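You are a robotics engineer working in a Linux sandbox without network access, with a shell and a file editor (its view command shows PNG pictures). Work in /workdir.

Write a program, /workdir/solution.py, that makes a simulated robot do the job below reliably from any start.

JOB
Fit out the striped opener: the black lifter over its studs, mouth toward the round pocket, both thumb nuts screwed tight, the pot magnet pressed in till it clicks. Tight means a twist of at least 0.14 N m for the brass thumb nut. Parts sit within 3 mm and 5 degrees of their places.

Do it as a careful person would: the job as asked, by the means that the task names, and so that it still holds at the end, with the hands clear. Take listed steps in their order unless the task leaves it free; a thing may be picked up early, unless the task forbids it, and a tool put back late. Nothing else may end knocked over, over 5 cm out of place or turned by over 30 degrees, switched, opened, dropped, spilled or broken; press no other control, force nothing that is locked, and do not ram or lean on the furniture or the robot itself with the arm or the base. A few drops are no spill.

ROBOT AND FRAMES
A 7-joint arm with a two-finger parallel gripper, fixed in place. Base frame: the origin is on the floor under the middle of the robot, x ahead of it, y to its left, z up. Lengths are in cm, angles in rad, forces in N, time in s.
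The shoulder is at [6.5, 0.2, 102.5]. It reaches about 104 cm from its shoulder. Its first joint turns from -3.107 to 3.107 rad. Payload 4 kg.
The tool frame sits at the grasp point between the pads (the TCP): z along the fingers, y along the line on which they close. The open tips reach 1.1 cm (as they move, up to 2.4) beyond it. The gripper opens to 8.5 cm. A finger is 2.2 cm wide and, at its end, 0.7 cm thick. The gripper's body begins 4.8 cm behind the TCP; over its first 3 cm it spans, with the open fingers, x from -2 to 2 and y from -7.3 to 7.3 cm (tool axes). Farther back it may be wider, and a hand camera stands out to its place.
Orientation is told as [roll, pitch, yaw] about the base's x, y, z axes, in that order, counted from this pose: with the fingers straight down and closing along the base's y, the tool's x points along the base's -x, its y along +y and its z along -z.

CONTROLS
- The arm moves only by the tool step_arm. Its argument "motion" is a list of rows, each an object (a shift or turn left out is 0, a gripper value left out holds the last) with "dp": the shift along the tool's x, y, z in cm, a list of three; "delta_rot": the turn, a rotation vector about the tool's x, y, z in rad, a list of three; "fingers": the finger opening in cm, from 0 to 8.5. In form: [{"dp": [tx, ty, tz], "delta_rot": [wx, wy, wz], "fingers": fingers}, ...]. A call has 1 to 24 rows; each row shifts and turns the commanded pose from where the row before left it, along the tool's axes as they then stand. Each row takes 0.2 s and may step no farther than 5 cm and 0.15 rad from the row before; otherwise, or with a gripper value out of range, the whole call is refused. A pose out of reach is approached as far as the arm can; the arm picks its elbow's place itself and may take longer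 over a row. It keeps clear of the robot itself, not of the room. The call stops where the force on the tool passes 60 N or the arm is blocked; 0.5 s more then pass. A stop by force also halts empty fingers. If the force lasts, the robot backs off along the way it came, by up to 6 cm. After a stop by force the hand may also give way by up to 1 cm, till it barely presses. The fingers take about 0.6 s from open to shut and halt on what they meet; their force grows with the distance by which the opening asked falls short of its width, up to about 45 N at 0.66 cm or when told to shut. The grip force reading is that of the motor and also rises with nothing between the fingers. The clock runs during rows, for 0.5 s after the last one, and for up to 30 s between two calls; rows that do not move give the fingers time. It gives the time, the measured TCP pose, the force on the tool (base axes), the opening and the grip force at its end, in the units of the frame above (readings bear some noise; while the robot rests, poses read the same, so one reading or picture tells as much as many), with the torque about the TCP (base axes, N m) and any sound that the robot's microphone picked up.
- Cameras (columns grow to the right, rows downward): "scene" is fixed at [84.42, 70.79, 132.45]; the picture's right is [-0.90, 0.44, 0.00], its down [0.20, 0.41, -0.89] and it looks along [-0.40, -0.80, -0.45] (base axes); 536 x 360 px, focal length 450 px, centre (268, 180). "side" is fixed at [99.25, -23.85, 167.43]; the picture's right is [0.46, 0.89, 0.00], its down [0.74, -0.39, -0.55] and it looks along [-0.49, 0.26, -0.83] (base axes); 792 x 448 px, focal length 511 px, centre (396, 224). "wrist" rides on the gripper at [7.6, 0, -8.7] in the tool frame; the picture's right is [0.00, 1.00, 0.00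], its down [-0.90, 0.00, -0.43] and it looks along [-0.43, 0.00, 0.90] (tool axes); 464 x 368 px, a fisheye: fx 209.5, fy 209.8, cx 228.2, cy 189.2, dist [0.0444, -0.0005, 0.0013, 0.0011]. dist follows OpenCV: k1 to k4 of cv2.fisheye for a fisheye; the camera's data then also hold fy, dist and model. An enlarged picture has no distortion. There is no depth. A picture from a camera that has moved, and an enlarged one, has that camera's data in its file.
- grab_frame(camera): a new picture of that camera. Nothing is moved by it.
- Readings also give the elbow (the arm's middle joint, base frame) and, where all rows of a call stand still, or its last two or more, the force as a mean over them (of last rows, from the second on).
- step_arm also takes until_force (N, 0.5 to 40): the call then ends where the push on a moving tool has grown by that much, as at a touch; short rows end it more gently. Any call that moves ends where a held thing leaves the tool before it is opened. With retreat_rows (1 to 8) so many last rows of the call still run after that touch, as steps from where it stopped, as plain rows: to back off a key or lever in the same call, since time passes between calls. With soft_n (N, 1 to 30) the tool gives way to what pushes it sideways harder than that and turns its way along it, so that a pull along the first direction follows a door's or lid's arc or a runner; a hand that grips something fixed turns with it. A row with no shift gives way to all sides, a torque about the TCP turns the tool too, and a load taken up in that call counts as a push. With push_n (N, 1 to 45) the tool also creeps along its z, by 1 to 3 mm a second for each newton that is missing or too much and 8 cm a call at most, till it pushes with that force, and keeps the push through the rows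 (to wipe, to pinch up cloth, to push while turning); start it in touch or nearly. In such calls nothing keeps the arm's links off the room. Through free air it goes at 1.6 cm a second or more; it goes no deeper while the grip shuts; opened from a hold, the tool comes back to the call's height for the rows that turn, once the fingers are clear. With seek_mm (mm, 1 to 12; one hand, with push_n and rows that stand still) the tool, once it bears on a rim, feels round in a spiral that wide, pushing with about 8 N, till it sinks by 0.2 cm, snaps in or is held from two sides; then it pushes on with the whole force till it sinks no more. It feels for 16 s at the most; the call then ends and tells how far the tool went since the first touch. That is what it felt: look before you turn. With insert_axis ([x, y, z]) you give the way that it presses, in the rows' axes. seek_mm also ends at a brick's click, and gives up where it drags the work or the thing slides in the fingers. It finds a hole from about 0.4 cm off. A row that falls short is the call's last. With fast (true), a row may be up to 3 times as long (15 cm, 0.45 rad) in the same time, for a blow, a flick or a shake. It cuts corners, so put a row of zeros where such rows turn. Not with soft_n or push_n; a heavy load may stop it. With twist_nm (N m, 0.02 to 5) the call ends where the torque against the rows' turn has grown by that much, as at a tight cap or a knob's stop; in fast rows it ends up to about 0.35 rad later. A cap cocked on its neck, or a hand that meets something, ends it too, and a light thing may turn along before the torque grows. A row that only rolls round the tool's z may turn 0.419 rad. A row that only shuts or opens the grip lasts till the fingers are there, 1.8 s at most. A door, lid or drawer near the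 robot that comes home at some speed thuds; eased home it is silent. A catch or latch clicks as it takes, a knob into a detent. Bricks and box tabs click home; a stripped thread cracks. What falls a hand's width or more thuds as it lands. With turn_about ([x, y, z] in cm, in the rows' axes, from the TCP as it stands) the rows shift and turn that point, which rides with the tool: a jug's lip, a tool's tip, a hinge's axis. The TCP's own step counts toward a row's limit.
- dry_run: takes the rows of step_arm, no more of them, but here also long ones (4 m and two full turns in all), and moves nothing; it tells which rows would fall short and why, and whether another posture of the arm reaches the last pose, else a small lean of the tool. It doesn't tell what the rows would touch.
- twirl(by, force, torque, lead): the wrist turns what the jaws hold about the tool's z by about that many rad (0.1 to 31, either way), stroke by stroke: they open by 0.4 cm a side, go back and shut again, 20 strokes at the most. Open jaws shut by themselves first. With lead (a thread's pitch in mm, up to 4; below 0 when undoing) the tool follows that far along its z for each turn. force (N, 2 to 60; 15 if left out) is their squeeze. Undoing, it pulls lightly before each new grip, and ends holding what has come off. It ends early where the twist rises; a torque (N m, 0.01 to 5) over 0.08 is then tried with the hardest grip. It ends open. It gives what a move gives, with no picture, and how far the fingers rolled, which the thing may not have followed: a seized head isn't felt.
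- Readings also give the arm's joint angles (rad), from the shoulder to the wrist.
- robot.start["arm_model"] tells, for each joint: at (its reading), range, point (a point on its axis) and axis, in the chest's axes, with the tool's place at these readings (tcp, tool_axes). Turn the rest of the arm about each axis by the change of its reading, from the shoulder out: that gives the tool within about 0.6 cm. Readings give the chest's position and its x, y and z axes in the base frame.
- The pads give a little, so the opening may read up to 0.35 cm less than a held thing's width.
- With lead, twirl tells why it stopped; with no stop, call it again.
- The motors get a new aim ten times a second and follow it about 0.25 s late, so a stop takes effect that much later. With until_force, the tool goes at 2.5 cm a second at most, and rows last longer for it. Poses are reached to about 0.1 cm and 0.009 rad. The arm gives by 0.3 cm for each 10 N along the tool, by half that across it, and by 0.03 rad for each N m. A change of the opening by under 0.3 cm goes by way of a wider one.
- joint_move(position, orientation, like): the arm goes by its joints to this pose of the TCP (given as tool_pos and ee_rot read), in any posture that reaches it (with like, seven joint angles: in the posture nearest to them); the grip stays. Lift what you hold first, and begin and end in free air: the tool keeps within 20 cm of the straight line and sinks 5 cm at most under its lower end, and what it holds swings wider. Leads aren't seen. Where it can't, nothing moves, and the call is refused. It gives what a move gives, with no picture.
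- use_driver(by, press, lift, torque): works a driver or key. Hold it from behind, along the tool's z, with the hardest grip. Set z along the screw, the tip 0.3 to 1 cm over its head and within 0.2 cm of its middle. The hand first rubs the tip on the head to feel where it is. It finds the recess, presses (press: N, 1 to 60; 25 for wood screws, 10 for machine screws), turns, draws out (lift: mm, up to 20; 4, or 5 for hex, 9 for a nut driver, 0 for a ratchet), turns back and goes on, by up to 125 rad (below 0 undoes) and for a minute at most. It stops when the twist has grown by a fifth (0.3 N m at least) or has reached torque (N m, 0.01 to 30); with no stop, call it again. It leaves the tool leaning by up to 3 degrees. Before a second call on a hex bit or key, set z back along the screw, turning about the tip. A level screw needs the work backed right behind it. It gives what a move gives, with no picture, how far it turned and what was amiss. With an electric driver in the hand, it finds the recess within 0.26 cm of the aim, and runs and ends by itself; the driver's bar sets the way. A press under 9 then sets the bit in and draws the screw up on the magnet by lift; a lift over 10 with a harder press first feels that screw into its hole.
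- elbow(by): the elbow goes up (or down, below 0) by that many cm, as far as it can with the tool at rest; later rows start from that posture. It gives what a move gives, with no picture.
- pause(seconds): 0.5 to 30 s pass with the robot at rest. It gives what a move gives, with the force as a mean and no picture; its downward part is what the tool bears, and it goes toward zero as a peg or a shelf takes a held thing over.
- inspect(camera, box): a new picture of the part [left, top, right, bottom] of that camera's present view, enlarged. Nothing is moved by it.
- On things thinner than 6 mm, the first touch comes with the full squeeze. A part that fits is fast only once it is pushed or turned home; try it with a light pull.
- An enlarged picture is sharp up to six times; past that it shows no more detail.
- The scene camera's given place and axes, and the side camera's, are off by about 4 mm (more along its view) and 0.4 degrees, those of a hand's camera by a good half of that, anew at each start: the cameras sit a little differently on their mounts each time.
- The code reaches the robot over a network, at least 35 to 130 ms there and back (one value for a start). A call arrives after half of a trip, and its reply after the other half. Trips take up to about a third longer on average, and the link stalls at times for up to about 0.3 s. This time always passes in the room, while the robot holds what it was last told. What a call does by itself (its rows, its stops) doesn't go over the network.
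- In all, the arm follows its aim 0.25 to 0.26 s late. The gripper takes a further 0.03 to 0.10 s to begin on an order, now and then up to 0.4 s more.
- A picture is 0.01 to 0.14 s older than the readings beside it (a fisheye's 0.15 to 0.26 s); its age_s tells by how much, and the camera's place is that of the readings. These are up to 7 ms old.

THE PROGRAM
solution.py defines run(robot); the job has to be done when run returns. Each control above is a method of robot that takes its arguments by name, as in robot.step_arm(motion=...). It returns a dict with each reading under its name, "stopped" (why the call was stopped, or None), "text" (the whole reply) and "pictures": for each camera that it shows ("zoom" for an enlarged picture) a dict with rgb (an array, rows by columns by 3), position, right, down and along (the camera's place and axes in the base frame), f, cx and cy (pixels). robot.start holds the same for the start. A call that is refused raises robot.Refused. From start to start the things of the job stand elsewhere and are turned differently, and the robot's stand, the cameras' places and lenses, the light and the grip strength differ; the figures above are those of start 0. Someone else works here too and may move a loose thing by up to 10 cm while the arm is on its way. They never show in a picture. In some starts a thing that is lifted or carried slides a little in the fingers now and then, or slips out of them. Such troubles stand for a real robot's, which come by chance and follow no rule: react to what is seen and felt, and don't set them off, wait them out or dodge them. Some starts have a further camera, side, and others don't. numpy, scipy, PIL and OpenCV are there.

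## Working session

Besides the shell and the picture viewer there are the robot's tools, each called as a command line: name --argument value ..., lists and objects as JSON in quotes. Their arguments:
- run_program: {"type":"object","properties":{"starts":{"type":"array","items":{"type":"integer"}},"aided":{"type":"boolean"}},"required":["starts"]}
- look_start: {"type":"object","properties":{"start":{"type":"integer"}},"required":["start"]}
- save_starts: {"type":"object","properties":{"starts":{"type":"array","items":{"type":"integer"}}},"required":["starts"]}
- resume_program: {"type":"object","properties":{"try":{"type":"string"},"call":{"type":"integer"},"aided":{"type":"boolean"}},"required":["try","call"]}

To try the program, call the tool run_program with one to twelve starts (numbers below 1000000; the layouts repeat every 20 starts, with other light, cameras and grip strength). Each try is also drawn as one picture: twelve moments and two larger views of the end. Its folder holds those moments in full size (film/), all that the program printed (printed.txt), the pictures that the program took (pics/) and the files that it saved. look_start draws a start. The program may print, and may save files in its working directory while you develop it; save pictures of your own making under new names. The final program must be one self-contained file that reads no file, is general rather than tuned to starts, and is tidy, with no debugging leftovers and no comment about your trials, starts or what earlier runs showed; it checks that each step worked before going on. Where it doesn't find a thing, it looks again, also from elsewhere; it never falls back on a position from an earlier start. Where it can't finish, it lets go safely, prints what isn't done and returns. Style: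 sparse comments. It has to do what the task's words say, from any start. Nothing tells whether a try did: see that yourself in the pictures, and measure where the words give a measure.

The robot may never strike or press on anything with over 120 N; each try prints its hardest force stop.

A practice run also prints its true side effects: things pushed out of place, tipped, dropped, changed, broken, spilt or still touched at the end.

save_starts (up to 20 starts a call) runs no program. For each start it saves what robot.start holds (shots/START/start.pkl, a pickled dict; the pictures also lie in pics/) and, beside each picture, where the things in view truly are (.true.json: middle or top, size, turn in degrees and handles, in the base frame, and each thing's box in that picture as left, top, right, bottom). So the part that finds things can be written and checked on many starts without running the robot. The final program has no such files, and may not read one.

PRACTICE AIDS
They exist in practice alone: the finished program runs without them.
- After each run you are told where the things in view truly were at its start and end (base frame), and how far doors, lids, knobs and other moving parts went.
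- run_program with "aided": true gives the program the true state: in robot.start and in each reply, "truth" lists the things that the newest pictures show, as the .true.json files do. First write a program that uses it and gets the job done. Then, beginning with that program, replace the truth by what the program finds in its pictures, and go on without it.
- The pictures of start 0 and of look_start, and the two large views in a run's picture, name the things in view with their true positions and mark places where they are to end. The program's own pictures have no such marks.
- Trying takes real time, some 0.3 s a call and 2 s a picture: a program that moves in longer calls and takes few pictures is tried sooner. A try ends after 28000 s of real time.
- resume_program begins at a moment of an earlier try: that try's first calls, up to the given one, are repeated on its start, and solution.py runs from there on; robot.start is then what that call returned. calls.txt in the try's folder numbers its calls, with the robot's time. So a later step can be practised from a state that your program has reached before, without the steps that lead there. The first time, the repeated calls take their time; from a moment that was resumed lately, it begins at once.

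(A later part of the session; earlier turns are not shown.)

```bash
cd /workdir; cat p1_vision.py p1b_parts.py
```

```text
"""Fits out the striped opener: lifter over the studs, two thumb nuts, pot magnet."""
import functools
import itertools

import cv2
import numpy as np
from scipy.ndimage import gaussian_filter1d, maximum_filter
from scipy.spatial.transform import Rotation

PI = np.pi
UP = np.array([0., 0., 1.])
TOOL_DOWN = np.diag([-1., 1., -1.])
CAMERA = np.array([7.6, 0., -8.7])
WRIST = 31.
FIXED = 1e-4

# Opener's frame: origin in the middle of its top face, x toward the pocket. Lengths in cm.
OUTLINE = np.array([(14, 0), (13.95, 2), (13.7, 3.6), (13, 5.3), (11.5, 6.6), (9.5, 7.2), (7.5, 7.25), (5, 6.9),
                    (2, 6.1), (0, 5.3), (-3.6, 3.65), (-4.5, 2.9), (-9.6, 2.4), (-10.6, 2.7), (-12.1, 3.45),
                    (-13.1, 3.2), (-13.7, 2.2), (-13.85, 0)])
OUTLINE = np.vstack([OUTLINE, OUTLINE[-2:0:-1] * [1, -1]])
STRIPES = (3.61, 4.49, 5.265)
STUDS = np.array([[3.55, 4.91, 0.], [3.55, -4.91, 0.]])
POCKET = np.array([10.5, 0., 0.])
HANG_HOLE = (-11.62, .72)
BENCH, STUD_HEIGHT, PLATE, POCKET_DEPTH = -3.1, 1.4, .38, .8


def unit(v):
    return v / (np.linalg.norm(v, axis=-1, keepdims=True) + 1e-12)


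def turn(vector):
    return Rotation.from_rotvec(vector).as_matrix()


def rotation_vector(R):
    return Rotation.from_matrix(R).as_rotvec()


def finger_reach(opening):
    return np.interp(opening, [0, 2.2, 3.3, 5, 8.5], [2.4, 2.39, 2.3, 2.06, 1.1])


class Pose:
    def __init__(self, p, R=np.eye(3)):
        self.p, self.R = np.array(p, float), np.array(R, float)

    @staticmethod
    def level(p, yaw):
        return Pose(p, turn(UP * yaw))

    def out(self, points):
        return np.asarray(points) @ self.R.T + self.p

    def into(self, points):
        return (np.asarray(points) - self.p) @ self.R

    def __matmul__(self, other):
        return Pose(self.out(other.p), self.R @ other.R)

    def moved(self, vector):
        return Pose(self.p + vector, self.R)

    def inverse(self):
        return Pose(-self.p @ self.R, self.R.T)

    @property
    def yaw(self):
        return np.arctan2(self.R[1, 0], self.R[0, 0])

    @property
    def tilt(self):
        return np.arccos(np.clip(self.R[2, 2], -1, 1))


def gap(a, b):
    return np.hypot(*(a.p - b.p)[:2])


class View:
    """A picture of the hand camera. mount holds the shift and turn of the camera from its given place."""

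    def __init__(self, picture, tool, opening, mount):
        self.data, self.tool, self.opening, self.mount = picture, tool, opening, mount
        self.rgb = cv2.GaussianBlur(np.asarray(picture['rgb'], np.float32), (0, 0), .7)

    @property
    def camera(self):
        d, R = self.data, self.tool.R
        axes = np.array([d['right'], d['down'], d['along']], float).T
        return Pose(d['position'] + R @ self.mount[:3], turn(R @ self.mount[3:]) @ axes)

    def project(self, points):
        d, q = self.data, self.camera.into(points)
        if d.get('model') == 'fisheye':
            r = np.hypot(q[..., 0], q[..., 1]) + 1e-9
            angle = np.arctan2(r, q[..., 2])
            scale = angle * np.polyval([*d['dist'][::-1], 1], angle ** 2) / r
        else:
            scale = 1 / np.maximum(q[..., 2], 1e-3)
        return q[..., :2] * scale[..., None] * [d['f'], d.get('fy', d['f'])] + [d['cx'] - .5, d['cy'] - .5]

    def sample(self, points):
        """Colours at a two-dimensional array of points, and whether they lie in the picture."""
        uv = np.clip(self.project(points), -9, 9999).astype(np.float32)
        inside = np.all((uv >= 0) & (uv <= np.array(self.rgb.shape[1::-1]) - 1), -1)
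        return cv2.remap(self.rgb, uv[..., 0], uv[..., 1], cv2.INTER_LINEAR, borderMode=cv2.BORDER_REPLICATE), inside

    def behind_fingers(self, points):
        ray = self.tool.into(points) - CAMERA
        tip, hidden = finger_reach(self.opening), np.zeros(ray.shape[:-1], bool)
        for back in (0, .4, .8, 1.3, 2, 2.8, 3.7, 4.7, 6):
            t = (tip - back - CAMERA[2]) / np.maximum(ray[..., 2], .1)
            x, y = CAMERA[0] + t * ray[..., 0], abs(t * ray[..., 1]) - self.opening / 2
            hidden |= (t < 1) & (abs(x) < 1.2 + .05 * back) & (y > 0) & (y < .85 + .35 * back)
        return hidden


def grid(pose, xs, ys, z=0.):
    x, y = np.meshgrid(xs, ys, indexing='ij')
    return pose.out(np.stack([x, y, np.full_like(x, z)], -1))


def grey(rgb):
    return rgb @ np.float32([.3, .5, .2])


def correlate(image, template, mask):
    """Normalised correlation with a template that counts only where mask is set."""
    mask = mask.astype(np.float32) / mask.sum()
    centred = template - (template * mask).sum()
    mean, square, product = (cv2.filter2D(a, -1, k.astype(np.float32), borderType=cv2.BORDER_REPLICATE)
                             for a, k in ((image, mask), (image * image, mask), (image, mask * centred)))
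    return product / np.sqrt((np.maximum(square - mean ** 2, 0) + .01) * (mask * centred ** 2).sum())


def draw(polygons, yaw, pixel, reach):
    """Top view of (polygon, value) pairs, rows along x."""
    n = 2 * int(reach / pixel) + 1
    image = np.zeros((4 * n, 4 * n), np.float32)
    for polygon, value in polygons:
        xy = np.asarray(polygon, float) @ turn(UP * yaw)[:2, :2].T
        cv2.fillPoly(image, [np.int32(np.round(xy[:, ::-1] * 4 / pixel + 2 * n - .5))], value)
    return cv2.resize(image, (n, n), interpolation=cv2.INTER_AREA)


def box(x0, x1, y0, y1):
    return np.array([(x0, y0), (x1, y0), (x1, y1), (x0, y1)], float)


def disc(x, y, radius, n=24):
    a = np.arange(n) * 2 * PI / n
    return np.stack([x + radius * np.cos(a), y + radius * np.sin(a)], 1)


# An edge is a row of: point, tangent, direction toward its brighter side (zero where that isn't known).
def line(a, b, n, bright=(0, 0, 0)):
    a, b = np.array(a, float), np.array(b, float)
    return np.hstack([np.linspace(a, b, n), np.tile(unit(b - a), (n, 1)), np.tile(bright, (n, 1))])


def circle(centre, radius, n, bright_outside=False):
    radial = np.c_[disc(0, 0, 1, n), np.zeros(n)]
    return np.hstack([centre + radius * radial, np.cross(UP, radial), radial * bright_outside])


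def opener_edges(eye):
    edges = [circle([HANG_HOLE[0], 0, 0], HANG_HOLE[1], 60, True), circle(POCKET, 1.265, 40, True)]
    for side in (1, -1):
        for y, first, sign in zip(STRIPES, (-2.5, -.8, 1.3), (-1, 1, -1)):
            edges.append(line([first, side * y, 0], [12.2, side * y, 0], 30, [0, side * sign, 0]))
    return np.vstack(edges)


def find_edges(view, model, pose, width, smooth=.025):
    """Model edges with the direction across them, and the offset and strength of the picture's edge there."""
    eye = view.camera.p
    edges = model(pose.into(eye))
    points, tangent, bright = pose.out(edges[:, :3]), edges[:, 3:6] @ pose.R.T, edges[:, 6:] @ pose.R.T
    across = unit(np.cross(tangent, points - eye))
    sign = np.sign(np.sum(across * bright, 1))
    step = max(width / 25, .008)
    offsets = np.arange(-int(width / step) - 6, int(width / step) + 7) * step
    rgb, inside = view.sample(points[:, None] + offsets[:, None] * across[:, None])
    sigma = max(smooth / step, 1.)
    slope = gaussian_filter1d(rgb, sigma, axis=1, order=1) * sigma * 2.5
    level = gaussian_filter1d(grey(rgb), 4 * sigma, axis=1) + 25
    tint = slope - grey(slope)[..., None] * rgb / (grey(rgb)[..., None] + 5)
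    free = np.sqrt(grey(slope) ** 2 + 2 * np.sum(tint ** 2, -1))
    strength = np.where(sign[:, None] == 0, free, sign[:, None] * grey(slope))
    peak = np.zeros(strength.shape, bool)
    peak[:, 5:-5] = (strength[:, 5:-5] >= strength[:, 4:-6]) & (strength[:, 5:-5] > strength[:, 6:-4])
    merit = np.where(peak, np.tanh(strength / level / .3) * np.exp(-.7 * (offsets / width) ** 2), 0)
    rows, best = np.arange(len(points)), np.clip(merit.argmax(1), 1, len(offsets) - 2)
    a, b, c = (strength[rows, best + k] for k in (-1, 0, 1))
    offset = offsets[best] + step * np.clip(.5 * (a - c) / np.minimum(a - 2 * b + c, -1e-6), -.5, .5)
    weight = np.tanh(np.maximum(b, 0) / level[rows, best] / .15) * (merit[rows, best] > 0)
    keep = inside.all(1) & ~view.behind_fingers(points)
    return points[keep], across[keep], offset[keep], weight[keep]


def fit(views, model, pose, spread, widths, axes=np.eye(3), calibrate=False):
    """Pose that lays the model on the pictures' edges, and how well each of its edges is found there (0 to 1).

    spread: how far the pose may be from the given one, along and about the axes.
    With calibrate, the camera's mount is corrected as well."""
    mount, moved = views[0].mount, np.zeros(6)
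    prior = np.r_[1 / np.square(spread), 1 / np.square([.3] * 3 + [.006] * 3) if calibrate else [1e12] * 6]
    for width in widths:
        rows, offsets, weights = [], [], []
        for view in views:
            points, across, offset, weight = find_edges(view, model, pose, width, max(.025, width / 8))
            lever = np.cross(points - view.camera.p, across)
            rows.append(np.hstack([across @ axes, np.cross(points - pose.p, across) @ axes,
                                   -across @ view.tool.R, -lever @ view.tool.R]))
            offsets.append(offset)
            weights.append(weight)
        J, offset, weight = np.vstack(rows), np.concatenate(offsets), np.concatenate(weights)
        if len(offset) < 20:
            return pose, np.zeros(20)
        change, drift = np.zeros(12), np.r_[moved, mount * calibrate]
        for scale in np.geomspace(width, max(width / 6, .02), 5):
            w = weight / (1 + ((offset - J @ change) / scale) ** 2) ** 2 / .05 ** 2
            change = np.linalg.solve(J.T @ (J * w[:, None]) + np.diag(prior), J.T @ (w * offset) - prior * drift)
        pose = Pose(pose.p + axes @ change[:3], turn(axes @ change[3:6]) @ pose.R)
        moved += change[:6]
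        if calibrate:
            mount += change[6:]
    return pose, weight * np.exp(-.5 * ((offset - J @ change) / .04) ** 2)


def spot_opener(view):
    """Rough pose of the opener from its pattern, over all turns and a range of heights."""
    eye, pixel = view.camera.p, .5
    pattern = [(box(-2.5, -1.4, -3.3, 3.3), -.3), (disc(HANG_HOLE[0], 0, HANG_HOLE[1]), -1)]
    for s in (1, -1):
        pattern += [(box(-4, 14, s * STRIPES[0], s * STRIPES[1]), -1), (box(-1, 14, s * STRIPES[2], s * 8), -1)]
    yaws = np.radians(np.arange(0, 360, 5))
    templates = [(cv2.GaussianBlur(draw(pattern, y, pixel, 15), (0, 0), .6), draw([(OUTLINE, 1)], y, pixel, 15) > .9)
                 for y in yaws]
    best = (-1, None)
    for drop in np.geomspace(24, 54, 15):
        span = np.arange(-.9 * drop - 8, .9 * drop + 8, pixel)
        points = grid(Pose(eye), span, span, -drop)
        image = cv2.GaussianBlur(np.log(grey(view.sample(points)[0]) + 20), (0, 0), .6)
        for yaw, (template, mask) in zip(yaws, templates):
            match = correlate(image, template, mask)
            at = np.unravel_index(match.argmax(), match.shape)
            if match[at] > best[0]:
                best = (match[at], Pose.level(points[at], yaw))
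    return best


def rounded(x0, x1, y, radius):
    ring = disc(0, 0, radius, 16)
    return np.vstack([ring + [cx, cy] for cx in (x0 + radius, x1 - radius) for cy in (radius - y, y - radius)])


def prism(*levels):
    """Corners of a convex body from (outline, height) pairs."""
    hulls = [(cv2.convexHull(np.float32(outline))[:, 0], z) for outline, z in levels]
    return np.vstack([np.c_[hull, np.full(len(hull), z)] for hull, z in hulls])


def drum(*profile):
    return prism(*[(disc(0, 0, radius, 32), z) for radius, z in profile])


def silhouette(pieces, eye, spacing, dark=False):
    """Edges along the outline of convex pieces as seen from eye."""
    along = unit(-eye)
    side = unit(np.cross(along, np.eye(3)[np.argmin(abs(along))]))
    plane = np.array([side, np.cross(along, side)]).T

    def flat(points):
        return np.float32((points - eye) @ plane / ((points - eye) @ along)[:, None] * np.linalg.norm(eye))

    rims = [piece[cv2.convexHull(flat(piece), returnPoints=False)[:, 0]] for piece in pieces]
    groups = []
    for rim in rims:
        ends = np.vstack([rim, rim[:1]])
        run = np.r_[0, np.cumsum(np.linalg.norm(np.diff(flat(ends), axis=0), axis=1))]
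        at = np.arange(spacing / 2, run[-1], spacing)
        points = np.stack([np.interp(at, run, column) for column in ends.T], 1)
        tangent = unit(np.diff(ends, axis=0))[np.searchsorted(run, at) - 1]
        across = unit(np.cross(tangent, points - eye))
        edges = np.hstack([points, tangent, dark * across * np.sign(np.sum(across * (points - rim.mean(0)), 1))[:, None]])
        for outline in (flat(other) for other in rims if other is not rim):
            edges = edges[np.array([cv2.pointPolygonTest(outline, (float(u), float(v)), True) < -.08
                                    for u, v in flat(edges[:, :3])], bool)]
        groups.append(edges)
    return np.vstack(groups)


def near_rim(eye, radius, z):
    """The part of an end's rim that lies inside the outline."""
    rim = circle([0, 0, z], radius, 30)
    return rim[rim[:, :2] @ eye[:2] > .3 * radius * np.linalg.norm(eye)]


def nut_edges(eye):
    edges, up = [silhouette(NUT.pieces, eye, .16)], unit(eye)[2]
    if up > .3:
        edges += [near_rim(eye, 1.05, .8), circle([0, 0, .85], .3, 24, True)]
    if up < -.3:
        edges += [near_rim(eye, 1.05, -.43), circle([0, 0, -.85], .3, 16, True), circle([0, 0, -.85], .6, 24)]
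    return np.vstack(edges)


def magnet_edges(eye):
    edges, up = [silhouette(MAGNET.pieces, eye, .16)], unit(eye)[2]
    if up > .15:
        edges.append(circle([0, 0, .62], 1.015, 40, True))
    if up < -.3:
        edges.append(near_rim(eye, 1.19, -.6))
    return np.vstack(edges)


def lifter_edges(eye):
    edges = [silhouette(LIFTER.pieces, eye, .3, dark=True)]
    for y in STUDS[:, 1] if abs(unit(eye)[2]) > .6 else ():
        hole = circle([0, y, 0], .33, 20, True) * np.repeat([1, 1, -1], 3)
        wall_shows = np.sum(hole[:, 6:] * (eye - hole[:, :3]), 1) > 0
        hole[:, 2] = PLATE * (wall_shows != (eye[2] > 0)) - 1.1
        edges.append(hole)
    return np.vstack(edges)


def site_edges(eye):
    """The opener's edges and those of its studs."""
    edges = [opener_edges(eye)]
    for foot in STUDS:
        stud = np.vstack([silhouette([drum((.28, .3), (.28, 1.32), (.21, 1.4))], eye - foot, .08),
                          circle(UP * STUD_HEIGHT, .21, 16)])
        edges.append(stud[stud[:, 2] > .5] + np.r_[foot, np.zeros(6)])
    return np.vstack(edges)


def chroma(rgb):
    log = np.log(rgb + 12)
    return log[..., 0] - log[..., 1], log[..., 1] - log[..., 2]


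def brass_colour(rgb):
    red, yellow = chroma(rgb)
    return np.clip((yellow - .8 * red - .15) / .35, 0, 1)


def steel_colour(rgb):
    return np.clip(1.3 - np.hypot(*chroma(rgb)) / .3, .2, 1)


def black_colour(rgb):
    return steel_colour(rgb) * np.clip((150 - grey(rgb)) / 60, 0, 1)


class Part:
    """Origin in the middle of the piece that is gripped, z up when it stands as it is to be fitted."""

    def __init__(self, name, edges, colour, pieces, width, tip_height):
        self.name, self.edges, self.colour, self.pieces = name, edges, colour, pieces
        self.width, self.tip_height = width, tip_height
        self.corners = np.vstack(pieces)
        self.radius = np.linalg.norm(self.corners, axis=1).max()
        self.round = self.radius < 2

    def rest_height(self, R):
        return -(self.corners @ R[2]).min()

    def attitudes(self, tipped):
        """Ways in which it may lie: upright, and with tipped also the others."""
        ways = [(0, 1), (PI, 1), (PI / 2, 16), (.7, 8), (PI - .7, 8)] if self.round else [(0, 72)]
        return [turn(UP * 2 * PI * k / n) @ turn([0, tilt, 0])
                for tilt, n in (ways if tipped else ways[:1]) for k in range(n)]


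NUT = Part('thumb nut', nut_edges, brass_colour,
           [drum((1.03, -.45), (1.08, -.39), (1.08, .78), (1.03, .85)), drum((.6, -.85), (.6, -.45))], 2.15, .5)
MAGNET = Part('pot magnet', magnet_edges, steel_colour,
              [drum((1.11, -.6), (1.23, -.48), (1.23, .53), (1.16, .6))], 2.45, .5)
LIFTER = Part('lifter', lifter_edges, black_colour,
              [prism(*[(rounded(-1.405, 1.405, 6.11, .72), z) for z in (-1.1, PLATE - 1.1)]),
               prism(*[(rounded(-1.55 + k, 1.55 - k, 1.87 - k, .42 - k), z)
                       for k, z in ((.15, -1.1), (0, -.3), (0, .8), (.25, 1.1))]),
               prism(*[(box(1.3, 3.35, -1.58, 1.58), z) for z in (-1.1, PLATE - 1.1)]),
               prism(*[(box(2.9, 3.3, -1.17, 1.17), z) for z in (-1., -.3)])], 3.8, .8)


class Bench:
    """Height map of the jig, the opener and the given (part, pose) pairs. Tools lie behind the track."""
    PIXEL, CORNER, SHAPE = .1, np.array([-70., -30.]), (1250, 800)
    BODIES = [(box(-16.4, 16.5, -8.9, 8.9), -1.9), (OUTLINE, 0.), (box(-20, 45, 21.5, 50), 12.)]
    for s in (1, -1):
        BODIES += [(box(-2.3, 11.4, s * 7.2, s * 8.6), -.3), (box(s * 13.5, s * 15.4, -2.5, 2.5), -.3),
                   (disc(-7.4, s * 3.05, .6), -.3), (disc(*STUDS[0, :2] * [1, s], .35), STUD_HEIGHT)]

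    def __init__(self, opener, things=()):
        self.opener, self.maps = opener, {0: np.full(self.SHAPE, BENCH, np.float32)}
        pieces = [opener.into(pose.out(piece)) for part, pose in things for piece in part.pieces]
        bodies = self.BODIES + [(cv2.convexHull(np.float32(piece[:, :2]))[:, 0], piece[:, 2].max()) for piece in pieces]
        for outline, top in sorted(bodies, key=lambda body: body[1]):
            cv2.fillPoly(self.maps[0], [np.int32(np.round((outline - self.CORNER) / self.PIXEL))[:, ::-1]], float(top))

    def height(self, points, margin=0.):
        """Height of the highest thing within margin of each point."""
        n = int(round(margin / self.PIXEL))
        if n not in self.maps:
            self.maps[n] = cv2.dilate(self.maps[0], cv2.getStructuringElement(cv2.MORPH_ELLIPSE, (2 * n + 1,) * 2))
        cell = np.clip(np.round((self.opener.into(points)[..., :2] - self.CORNER) / self.PIXEL), 0, np.subtract(self.SHAPE, 1))
        return self.maps[n][cell[..., 0].astype(int), cell[..., 1].astype(int)] + self.opener.p[2]

    def crowding(self, points):
        """Above 10 where the points would run into something, 0 where they are well clear."""
        return sum(weight * np.clip((self.height(points, margin) + .1 - points[:, 2]).max() / .3, 0, 1)
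                   for margin, weight in ((0, 20), (.2, 3), (.4, 1.5), (.7, .5)))


def edge_maps(rgb, longest):
    """For 16 directions: how clearly the picture changes that way, and how clearly it brightens.

    Lines along the bench that are longer than longest pixels don't count."""
    layers = [np.log(grey(rgb) + 25), *chroma(rgb)]
    slopes = np.array([np.gradient(cv2.GaussianBlur(layer, (0, 0), .8)) for layer in layers])
    signed, free = [], []
    for k, angle in enumerate(np.arange(16) * PI / 8):
        along = slopes[:, 0] * np.cos(angle) + slopes[:, 1] * np.sin(angle)
        aside = abs(slopes[:, 1] * np.cos(angle) - slopes[:, 0] * np.sin(angle))
        bar = np.ones((longest, 1) if 2 <= k % 8 <= 6 else (1, longest))
        for maps, strength in ((signed, along[0] - .7 * aside[0]), (free, (abs(along) - .7 * aside).max(0))):
            edge = cv2.dilate(np.float32(np.tanh(np.maximum(strength, 0) / .06)), np.ones((2, 2)))
            maps.append(edge - .8 * cv2.morphologyEx(edge, cv2.MORPH_OPEN, bar))
    return np.array([free, signed])


def spot(view, bench, part, area, tipped=False):
    """(score, pose) for what looks like the part within area (x0, x1, y0, y1 in the opener's frame)."""
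    opener, found = bench.opener, []
    pixel = .1 if part.round else .2
    pad = int(part.radius / pixel) + 2
    for level, limits in ((BENCH, (-50, 35, -14, 23)), (-1.9, (-17, 17, -9.5, 9.5)), (0., (-16, 16, -9, 9))):
        low, high = np.maximum(area[::2], limits[::2]), np.minimum(area[1::2], limits[1::2])
        if (high - low).min() < .3:
            continue
        xs, ys = (np.arange(a - pad * pixel, b + pad * pixel, pixel) for a, b in zip(low, high))
        inner, last_z = np.s_[pad:len(xs) - pad, pad:len(ys) - pad], None
        for R in part.attitudes(tipped):
            edges = part.edges(R.T @ UP * 60)
            offsets, centre_z = edges[:, :3] @ R.T, level + part.rest_height(R)
            z = round(centre_z + np.median(offsets[:, 2]), 1)
            if last_z is None or abs(z - last_z) > .25:
                points, last_z = grid(opener, xs, ys, z), z
                rgb, inside = view.sample(points)
                shows = np.float32(inside & ~view.behind_fingers(points))
                maps, colour = edge_maps(rgb, 2 * pad + 15) * shows, np.float32(part.colour(rgb) * shows)
                ground = bench.height(points[inner]) - opener.p[2]
                ground = np.minimum(ground, 0)
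                borne = cv2.dilate(np.uint8(abs(ground - level) < .5), np.ones((pad, pad))) > 0
                borne &= ground < level + (.5 if part.round else 2)
            across = np.where(edges[:, 6:].any(1, keepdims=True), edges[:, 6:] @ R.T, np.cross(edges[:, 3:6] @ R.T, UP))
            bins = np.round(np.arctan2(across[:, 1], across[:, 0]) * 8 / PI).astype(int) % 16
            cells = np.round(offsets[:, :2] / pixel).astype(int) + pad
            rows, columns = ground.shape
            shape = sum(maps[int(signed), b, i:i + rows, j:j + columns]
                        for signed, b, (i, j) in zip(edges[:, 6:].any(1), bins, cells)) / len(cells)
            inward = pad + np.round((cells[::4] - pad) * .6).astype(int)
            tone = sum(colour[i:i + rows, j:j + columns] for i, j in inward) / len(inward)
            score = shape * np.sqrt(tone) * borne
            for i, j in np.argwhere((score > .25) & (score == maximum_filter(score, 15))):
                found.append((float(score[i, j]), opener @ Pose([xs[i + pad], ys[j + pad], centre_z], R)))
    return sorted(found, key=lambda hit: -hit[0])


def distinct(hits, apart):
    """The best hit of each place."""
    kept = []
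    for hit in sorted(hits, key=lambda hit: -hit[0]):
        if all(gap(hit[1], other[1]) > apart for other in kept):
            kept.append(hit)
    return kept


def evidence(match):
    return np.sum(match - .35)


def best_fit(views, bench, part, guesses):
    """The pose that explains the most edges, starting from each of the guesses, and the share of edges found."""
    def refine(poses, widths):
        fits = [fit(views, part.edges, pose, [.5] * 3 + [.3] * 3, widths) for pose in poses]
        fits = [(pose, match) for pose, match in fits
                if pose.p[2] - part.rest_height(pose.R) > bench.opener.p[2] + BENCH - .4]
        return sorted(fits, key=lambda result: -evidence(result[1]))

    fits = refine([pose for pose, _ in refine(guesses, (.5, .3, .2, .12))[:4]], (.2, .12, .08))
    return (fits[0][0], fits[0][1].mean()) if fits else (None, 0.)
```

```bash
cd /workdir; cat dev.py; cat show.py; wc runs/013_start*/log.txt; cat runs/013_start*/printed.txt
```

```text
# ---------------- development harness ----------------
import pickle, time, traceback
np.set_printoptions(precision=3,suppress=True,linewidth=220)
_L=open('log.txt','w'); _PICS=[]; _S={'t':0,'depth':0,'job':None,'truth':None}
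def _f(v):
    if isinstance(v,Pose): return '<%s y%.1f t%.1f>'%(np.round(v.p,2).tolist(),np.degrees(v.yaw),np.degrees(v.tilt))
    if isinstance(v,Part): return v.name
    if isinstance(v,(float,np.floating)): return '%.3f'%v
    if isinstance(v,np.ndarray): return np.round(v,2).tolist().__repr__() if v.size<10 else 'm%.2f/%d'%(v.mean(),v.size)
    if isinstance(v,(list,tuple)): return '['+', '.join(_f(x) for x in v[:4])+(' ..%d'%len(v) if len(v)>4 else '')+']'
    if isinstance(v,View): return 'V%d'%getattr(v,'n',-1)
    if isinstance(v,(Job,Arm,Bench)): return ''
    return getattr(v,'__name__',None) or repr(v)
def log(*a):
    _L.write('%6.1f %s%s\n'%(_S['t'],'  '*_S['depth'],' '.join(x if isinstance(x,str) else _f(x) for x in a))); _L.flush()
def _wrap(owner,name,quiet=False,after=None):
    f=getattr(owner,name) if not isinstance(owner,dict) else owner[name]
    def g(*a,**k):
        if not quiet: log('>',name,*a)
        _S['depth']+=1; q=_S.get('quiet'); _S['quiet']=q or name in('best_fit','look_at_held')
        try: r=f(*a,**k)
        finally: _S['depth']-=1; _S['quiet']=q
        if not(name=='fit' and q) and (r is not None or not quiet): log('<',name,*( [a[0],a[1]] if name=='fit' else []),r,*(after(*a) if after else []))
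        return r
    if isinstance(owner,dict): owner[name]=g
    else: setattr(owner,name,g)
for _n in ('find_opener','measure','locate','pick','set_down','turn_over','insert','inspect_seated','screw','fit_lifter','fit_nut','fit_magnet'): _wrap(Job,_n)
_wrap(Job,'overlook',True); _wrap(Job,'look_at_held',True,lambda j:[j.in_hand.p,'pitch',float(np.degrees(np.arctan2(j.in_hand.R[0,2],-j.in_hand.R[2,2])))])
_wrap(globals(),'fit',True); _wrap(globals(),'best_fit',True)
_take=Arm.take
def _tk(self,r,resync=False):
    _take(self,r,resync); _S['t']=r['t']
    extra=[l for l in r['text'].split('\n') if l.split(':')[0] not in ('t','tool_pos','ee_rot','ft_force','torque','width','finger_force','joint angles','elbow','chest position','chest axes',"joints allow a turn about the tool's z of",'mean force')]
    log('.',r['tool_pos'].__repr__(),r['ee_rot'].__repr__(),'F',repr(r['ft_force']),'T',repr(r['torque']),'w',r['width'],'j',np.array(r['joint angles'])[[2,3,5,6]],' | '.join(extra)[:260])
    return r
Arm.take=_tk
_look=Arm.look
def _lk(self,*a):
    v=_look(self,*a); v.n=len(_PICS); d=dict(v.data); d['jpg']=cv2.imencode('.jpg',np.asarray(d.pop('rgb'))[:,:,::-1],[1,96])[1]
    j=_S['job']; d.update(tool_pos=v.tool.p,tool_rot=v.tool.R,width=v.opening,mount=self.mount.copy(),t=_S['t'],opener=None if j.opener is None else (j.opener.p,j.opener.R),truth=_S['truth']); _PICS.append(d)
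    log('pic',v,*([(t['name'][-6:]+repr(t['centre'])+' y%d t%d'%(t['yaw'],t['tilt'])) for t in _S['truth'] if t['name'] in('black lifter','brass thumb nut','pot magnet')] if _S['truth'] else []))
    return v
Arm.look=_lk
_init=Job.__init__
def _in(self,robot): _S['job']=self; _init(self,robot)
Job.__init__=_in
class _R:
    def __init__(s,r): s._r=r
    def __getattr__(s,n):
        f=getattr(s._r,n)
        if n not in('inspect','grab_frame'): return f
        def g(**k):
            r=f(**k); _S['truth']=r.get('truth'); return r
        return g
_run=run
def run(robot):
    try: _run(_R(robot))
    except Exception: log(traceback.format_exc()); print(traceback.format_exc()[-600:])
    pickle.dump(_PICS,open('pics.pkl','wb'))
import pickle,cv2,numpy as np
def sheet(ims,out,cols,w,labels=None):
    T=[]
    for i,im in enumerate(ims):
        t=np.zeros((w,w,3),np.uint8); s=w/max(im.shape[:2]); r=cv2.resize(im,None,fx=s,fy=s,interpolation=cv2.INTER_AREA if s<1 else cv2.INTER_LINEAR)[:w,:w]; t[:r.shape[0],:r.shape[1]]=r
        if labels: cv2.putText(t,str(labels[i]),(2,12),0,0.4,(0,255,0),1)
        T.append(t)
    while len(T)%cols: T.append(np.zeros((w,w,3),np.uint8))
    cv2.imwrite(out,np.vstack([np.hstack(T[i:i+cols]) for i in range(0,len(T),cols)])[:,:,::-1])
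def data(s,run='010'): return pickle.load(open(f'runs/{run}_start{s}/data.pkl','rb'))
   486  11337  67064 runs/013_start0/log.txt
   883  18705 111302 runs/013_start1/log.txt
   399   8361  50077 runs/013_start9/log.txt
  1768  38403 228443 total
The opener is fitted out.
Could not yet press the magnet in: it slipped out.
Could not yet press the magnet in: it slipped out.
The opener is fitted out.
The opener is fitted out.
```

```bash
cd /workdir; grep -v '^ *[0-9.]* *\. ' runs/013_start9/log.txt | grep -v ' pic ' | cut -c1-210
```

```text
   0.0 > find_opener 
   8.8   < fit [V0] opener_edges [<[54.77, 8.94, 86.35] y-89.9 t0.0>, m0.37/280]
  55.0   < fit [V1, V2, V3, V4 ..6] opener_edges [<[54.52, 8.64, 86.09] y-90.1 t0.0>, m0.77/1651]
  55.0 < find_opener None
  55.0 > fit_lifter  None
  55.0   > locate  lifter None
  59.2     < overlook [[0.602, <[63.66, -15.79, 84.09] y-80.1 t0.0>], [0.359, <[68.44, -24.6, 84.09] y4.9 t0.0>], [0.300, <[60.3, 1.02, 87.19] y-170.1 t0.0>], [0.289, <[69.08, -8.2, 84.09] y179.9 t0.0>]]
  66.8     < overlook [[0.290, <[40.53, 15.27, 84.09] y129.9 t0.0>], [0.277, <[47.8, 1.65, 85.29] y179.9 t0.0>], [0.273, <[68.69, -4.0, 84.09] y-175.1 t0.0>], [0.256, <[68.51, 5.4, 84.09] y174.9 t0.0>] ..5]
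  72.6     < overlook [[0.305, <[68.36, 25.6, 84.09] y-5.1 t0.0>], [0.266, <[68.58, 35.0, 84.09] y-175.1 t0.0>]]
  79.0     < overlook [[0.585, <[64.06, -15.99, 84.09] y-85.1 t0.0>], [0.346, <[68.64, -24.6, 84.09] y4.9 t0.0>], [0.271, <[68.88, -8.2, 84.09] y179.9 t0.0>]]
  79.0     > measure  lifter <[64.06, -15.99, 84.09] y-85.1 t0.0>
  83.0       < best_fit [<[63.82, -15.88, 84.1] y-84.6 t0.2>, 0.548]
  92.6       < best_fit [<[63.8, -15.88, 84.07] y-84.6 t0.1>, 0.570]
  92.6       < fit [V11, V12, V13, V14] lifter_edges [<[63.8, -15.88, 84.07] y-84.6 t0.0>, m0.57/532]
  92.6     < measure <[63.8, -15.88, 84.07] y-84.6 t0.0>
  92.6   < locate <[63.8, -15.88, 84.07] y-84.6 t0.0>
  92.6   > pick  lifter <[63.8, -15.88, 84.07] y-84.6 t0.0> <[63.8, -15.88, 86.0] y-84.6 t180.0> 3.800 5.100
  98.1     < fit [V15] lifter_edges [<[63.8, -15.86, 84.07] y-84.5 t0.1>, m0.65/130]
 105.8     < fit [V16] lifter_edges [<[63.77, -15.86, 84.07] y-84.7 t0.0>, m0.67/131]
 105.8   < pick None
 105.8   > insert  <[3.55, 0.0, 1.1] y0.0 t0.0> 1.400
 110.3     < fit [V17] site_edges [<[54.53, 8.61, 86.09] y-90.1 t0.0>, m0.79/338]
 110.3     < look_at_held 0.774 [-0.05, -0.03, 2.03] pitch 0.262
 112.6     < look_at_held 0.689 [-0.08, -0.04, 2.03] pitch 0.274
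 123.5   < insert None
 123.5   > inspect_seated  lifter <[3.55, 0.0, 1.1] y0.0 t0.0>
 132.7     < fit [V20, V21] opener_edges [<[54.53, 8.65, 86.09] y-90.1 t0.0>, m0.69/425]
 132.7     < best_fit [<[54.59, 4.99, 87.21] y-90.2 t0.5>, 0.525]
 132.7   < inspect_seated <[0.11, 0.06, 0.03] y-0.1 t0.5>
 132.7 < fit_lifter None
 132.7 > fit_nut  None [3.55, 4.91, 0.0]
 132.7   > locate  thumb nut None
 135.3     < overlook [[0.932, <[52.41, -9.74, 83.84] y-90.1 t0.0>]]
 139.4     < overlook [[0.818, <[52.81, -7.24, 87.4] y-90.1 t139.9>]]
 144.8     < overlook [[0.941, <[47.77, 38.36, 83.84] y-90.1 t0.0>]]
 148.5     < overlook [[0.890, <[47.77, 38.36, 83.84] y-90.1 t0.0>]]
 148.5     > measure  thumb nut <[47.77, 38.36, 83.84] y-90.1 t0.0>
 151.2       < best_fit [<[47.68, 38.45, 83.8] y-7.1 t1.3>, 0.886]
 151.2       < fit [V26, V27] nut_edges [<[47.68, 38.44, 83.8] y-7.1 t0.0>, m0.87/148]
 151.2     < measure <[47.68, 38.44, 83.8] y-7.1 t0.0>
 151.2   < locate <[47.68, 38.44, 83.8] y-7.1 t0.0>
 151.2   > pick  thumb nut <[47.68, 38.44, 83.8] y-7.1 t0.0> <[47.68, 38.44, 85.84] y40.0 t180.0> 2.150 3.450
 154.3     < fit [V28] nut_edges [<[47.66, 38.43, 83.8] y-7.1 t0.1>, m0.84/80]
 162.6     < fit [V29] nut_edges [<[47.68, 38.54, 83.8] y-7.0 t0.1>, m0.88/73]
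 162.6   < pick None
 162.6   > insert  <[3.55, 4.91, 1.85] y0.0 t0.0> 0.450
 168.0     < fit [V30] site_edges [<[54.51, 8.65, 86.09] y-90.1 t0.0>, m0.72/96]
 168.0     < look_at_held 0.902 [-0.02, -0.1, 2.02] pitch -0.269
 170.2     < look_at_held 0.912 [-0.02, -0.1, 2.02] pitch -0.266
 175.7   < insert None
 175.7   > inspect_seated  thumb nut <[3.55, 4.91, 1.23] y0.0 t0.0>
 182.2     < fit [V33, V34] opener_edges [<[54.53, 8.65, 86.09] y-90.2 t0.0>, m0.66/143]
 182.2     < best_fit [<[59.43, 5.1, 87.91] y-84.8 t1.1>, 0.885]
 182.2   < inspect_seated <[-0.01, -0.01, 0.59] y5.3 t1.1>
 186.0   > screw  [59.43, 5.09, 89.95]
 420.8   < screw True
 423.1   > inspect_seated  thumb nut <[3.55, 4.91, 1.23] y0.0 t0.0>
 429.1     < fit [V35, V36] opener_edges [<[54.49, 8.65, 86.09] y-90.4 t0.0>, m0.70/143]
 429.1     < best_fit [<[59.36, 5.04, 87.28] y-83.1 t1.2>, 0.888]
 429.1   < inspect_seated <[0.03, -0.01, -0.03] y7.3 t1.2>
 429.1 < fit_nut None
 429.1 > fit_nut  None [3.55, -4.91, 0.0]
 429.1   > locate  thumb nut None
 431.8     < overlook [[0.934, <[52.47, -9.74, 83.84] y-90.4 t0.0>], [0.418, <[59.25, 3.62, 87.17] y82.8 t90.0>]]
 436.0     < overlook [[0.845, <[52.79, -7.24, 87.12] y-90.4 t40.1>]]
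 441.1     < overlook []
 446.4     < overlook [[0.947, <[52.37, -9.64, 83.84] y-90.4 t0.0>]]
 446.4     > measure  thumb nut <[52.37, -9.64, 83.84] y-90.4 t0.0>
 449.8       < best_fit [<[52.4, -9.61, 83.85] y-94.4 t1.5>, 0.921]
 449.8       < fit [V41, V42] nut_edges [<[52.38, -9.61, 83.84] y-94.3 t0.0>, m0.91/148]
 449.8     < measure <[52.38, -9.61, 83.84] y-94.3 t0.0>
 449.8   < locate <[52.38, -9.61, 83.84] y-94.3 t0.0>
 449.8   > pick  thumb nut <[52.38, -9.61, 83.84] y-94.3 t0.0> <[52.38, -9.61, 85.88] y-90.0 t180.0> 2.150 3.450
 455.4     < fit [V43] nut_edges [<[52.41, -9.66, 83.84] y-94.3 t0.0>, m0.93/80]
 460.7     < fit [V44] nut_edges [<[52.37, -9.69, 83.84] y-94.3 t0.0>, m0.89/76]
 460.7   < pick None
 460.7   > insert  <[3.55, -4.91, 1.85] y0.0 t0.0> 0.450
 465.3     < fit [V45] site_edges [<[54.49, 8.62, 86.09] y-90.4 t0.0>, m0.75/94]
 465.3     < look_at_held 0.899 [0.02, -0.12, 2.1] pitch -0.321
 467.2     < look_at_held 0.891 [0.03, -0.1, 2.1] pitch -0.321
 473.3   < insert None
 473.3   > inspect_seated  thumb nut <[3.55, -4.91, 1.23] y0.0 t0.0>
 479.7     < fit [V48, V49] opener_edges [<[54.49, 8.62, 86.09] y-90.5 t0.0>, m0.62/140]
 479.7     < best_fit [<[49.54, 5.1, 87.88] y-91.1 t1.2>, 0.853]
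 479.7   < inspect_seated <[0.01, -0.01, 0.57] y-0.7 t1.2>
 483.5   > screw  [49.55, 5.11, 89.93]
 702.5   < screw True
 705.0   > inspect_seated  thumb nut <[3.55, -4.91, 1.23] y0.0 t0.0>
 710.6     < fit [V50, V51] opener_edges [<[54.5, 8.62, 86.09] y-90.5 t0.0>, m0.64/140]
 710.6     < best_fit [<[49.54, 5.1, 87.28] y-82.4 t0.7>, 0.829]
 710.6   < inspect_seated <[0.02, -0.01, -0.04] y8.1 t0.7>
 710.6 < fit_nut None
 710.6 > fit_magnet  None
 710.6   > locate  pot magnet None
 713.1     < overlook [[0.760, <[54.53, 1.02, 87.32] y79.1 t90.0>], [0.691, <[54.59, -2.48, 86.69] y89.5 t180.0>], [0.528, <[67.8, -22.91, 84.22] y79.1 t90.0>], [0.514, <[54.24, 2.62, 87.26] y179.5 t40.1>] ..31
 717.2     < overlook [[0.856, <[43.69, 18.12, 83.59] y-90.5 t0.0>], [0.833, <[54.54, 2.82, 87.32] y79.1 t90.0>], [0.829, <[49.46, 4.87, 86.69] y89.5 t180.0>], [0.714, <[54.6, -1.48, 86.69] y89.5 t180.0>] ..46]
 722.5     < overlook [[0.386, <[67.21, 20.0, 84.22] y79.1 t90.0>], [0.376, <[55.03, 22.01, 87.32] y79.1 t90.0>], [0.359, <[40.84, 23.65, 84.22] y79.1 t90.0>], [0.354, <[54.22, 20.92, 87.32] y79.1 t90.0>] ..21]
 726.6     < overlook [[0.915, <[43.69, 18.12, 83.59] y-90.5 t0.0>], [0.524, <[54.02, 11.12, 87.32] y79.1 t90.0>], [0.489, <[52.37, 6.04, 87.32] y79.1 t90.0>], [0.483, <[51.92, 11.14, 87.32] y79.1 t90.0>] ..18]
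 726.6     > measure  pot magnet <[43.69, 18.12, 83.59] y-90.5 t0.0>
 729.5       < best_fit [<[43.58, 18.24, 83.63] y-95.3 t3.0>, 0.801]
 729.5       < fit [V56, V57] magnet_edges [<[43.59, 18.23, 83.63] y-95.4 t0.0>, m0.80/180]
 729.5     < measure <[43.59, 18.23, 83.63] y-95.4 t0.0>
 729.5   < locate <[43.59, 18.23, 83.63] y-95.4 t0.0>
 729.5   > pick  pot magnet <[43.59, 18.23, 83.63] y-95.4 t0.0> <[43.59, 18.23, 85.9] y-0.0 t180.0> 2.450 3.750
 733.1     < fit [V58] magnet_edges [<[43.64, 18.23, 83.64] y-95.4 t0.0>, m0.91/92]
 738.8     < fit [V59] magnet_edges [<[43.64, 18.29, 83.63] y-95.5 t0.0>, m0.87/83]
 738.8   < pick None
 738.8   > insert  <[10.5, 0.0, 0.15] y0.0 t0.0> 0.450
 743.1     < fit [V60] site_edges [<[54.57, 8.59, 86.09] y-90.5 t0.0>, m0.64/73]
 743.1     < look_at_held 0.853 [0.02, -0.12, 2.27] pitch 0.100
 745.3     < look_at_held 0.876 [-0.04, -0.12, 2.27] pitch 0.092
 751.4   < insert None
 762.2   > inspect_seated  pot magnet <[10.5, 0.0, -0.2] y0.0 t0.0>
 768.6     < fit [V63, V64] opener_edges [<[54.53, 8.45, 86.09] y-90.5 t0.0>, m0.66/176]
 768.6     < best_fit [<[54.41, -1.91, 85.81] y-89.6 t2.2>, 0.749]
 768.6   < inspect_seated <[-0.13, -0.02, -0.07] y1.0 t2.2>
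 768.6 < fit_magnet None
```

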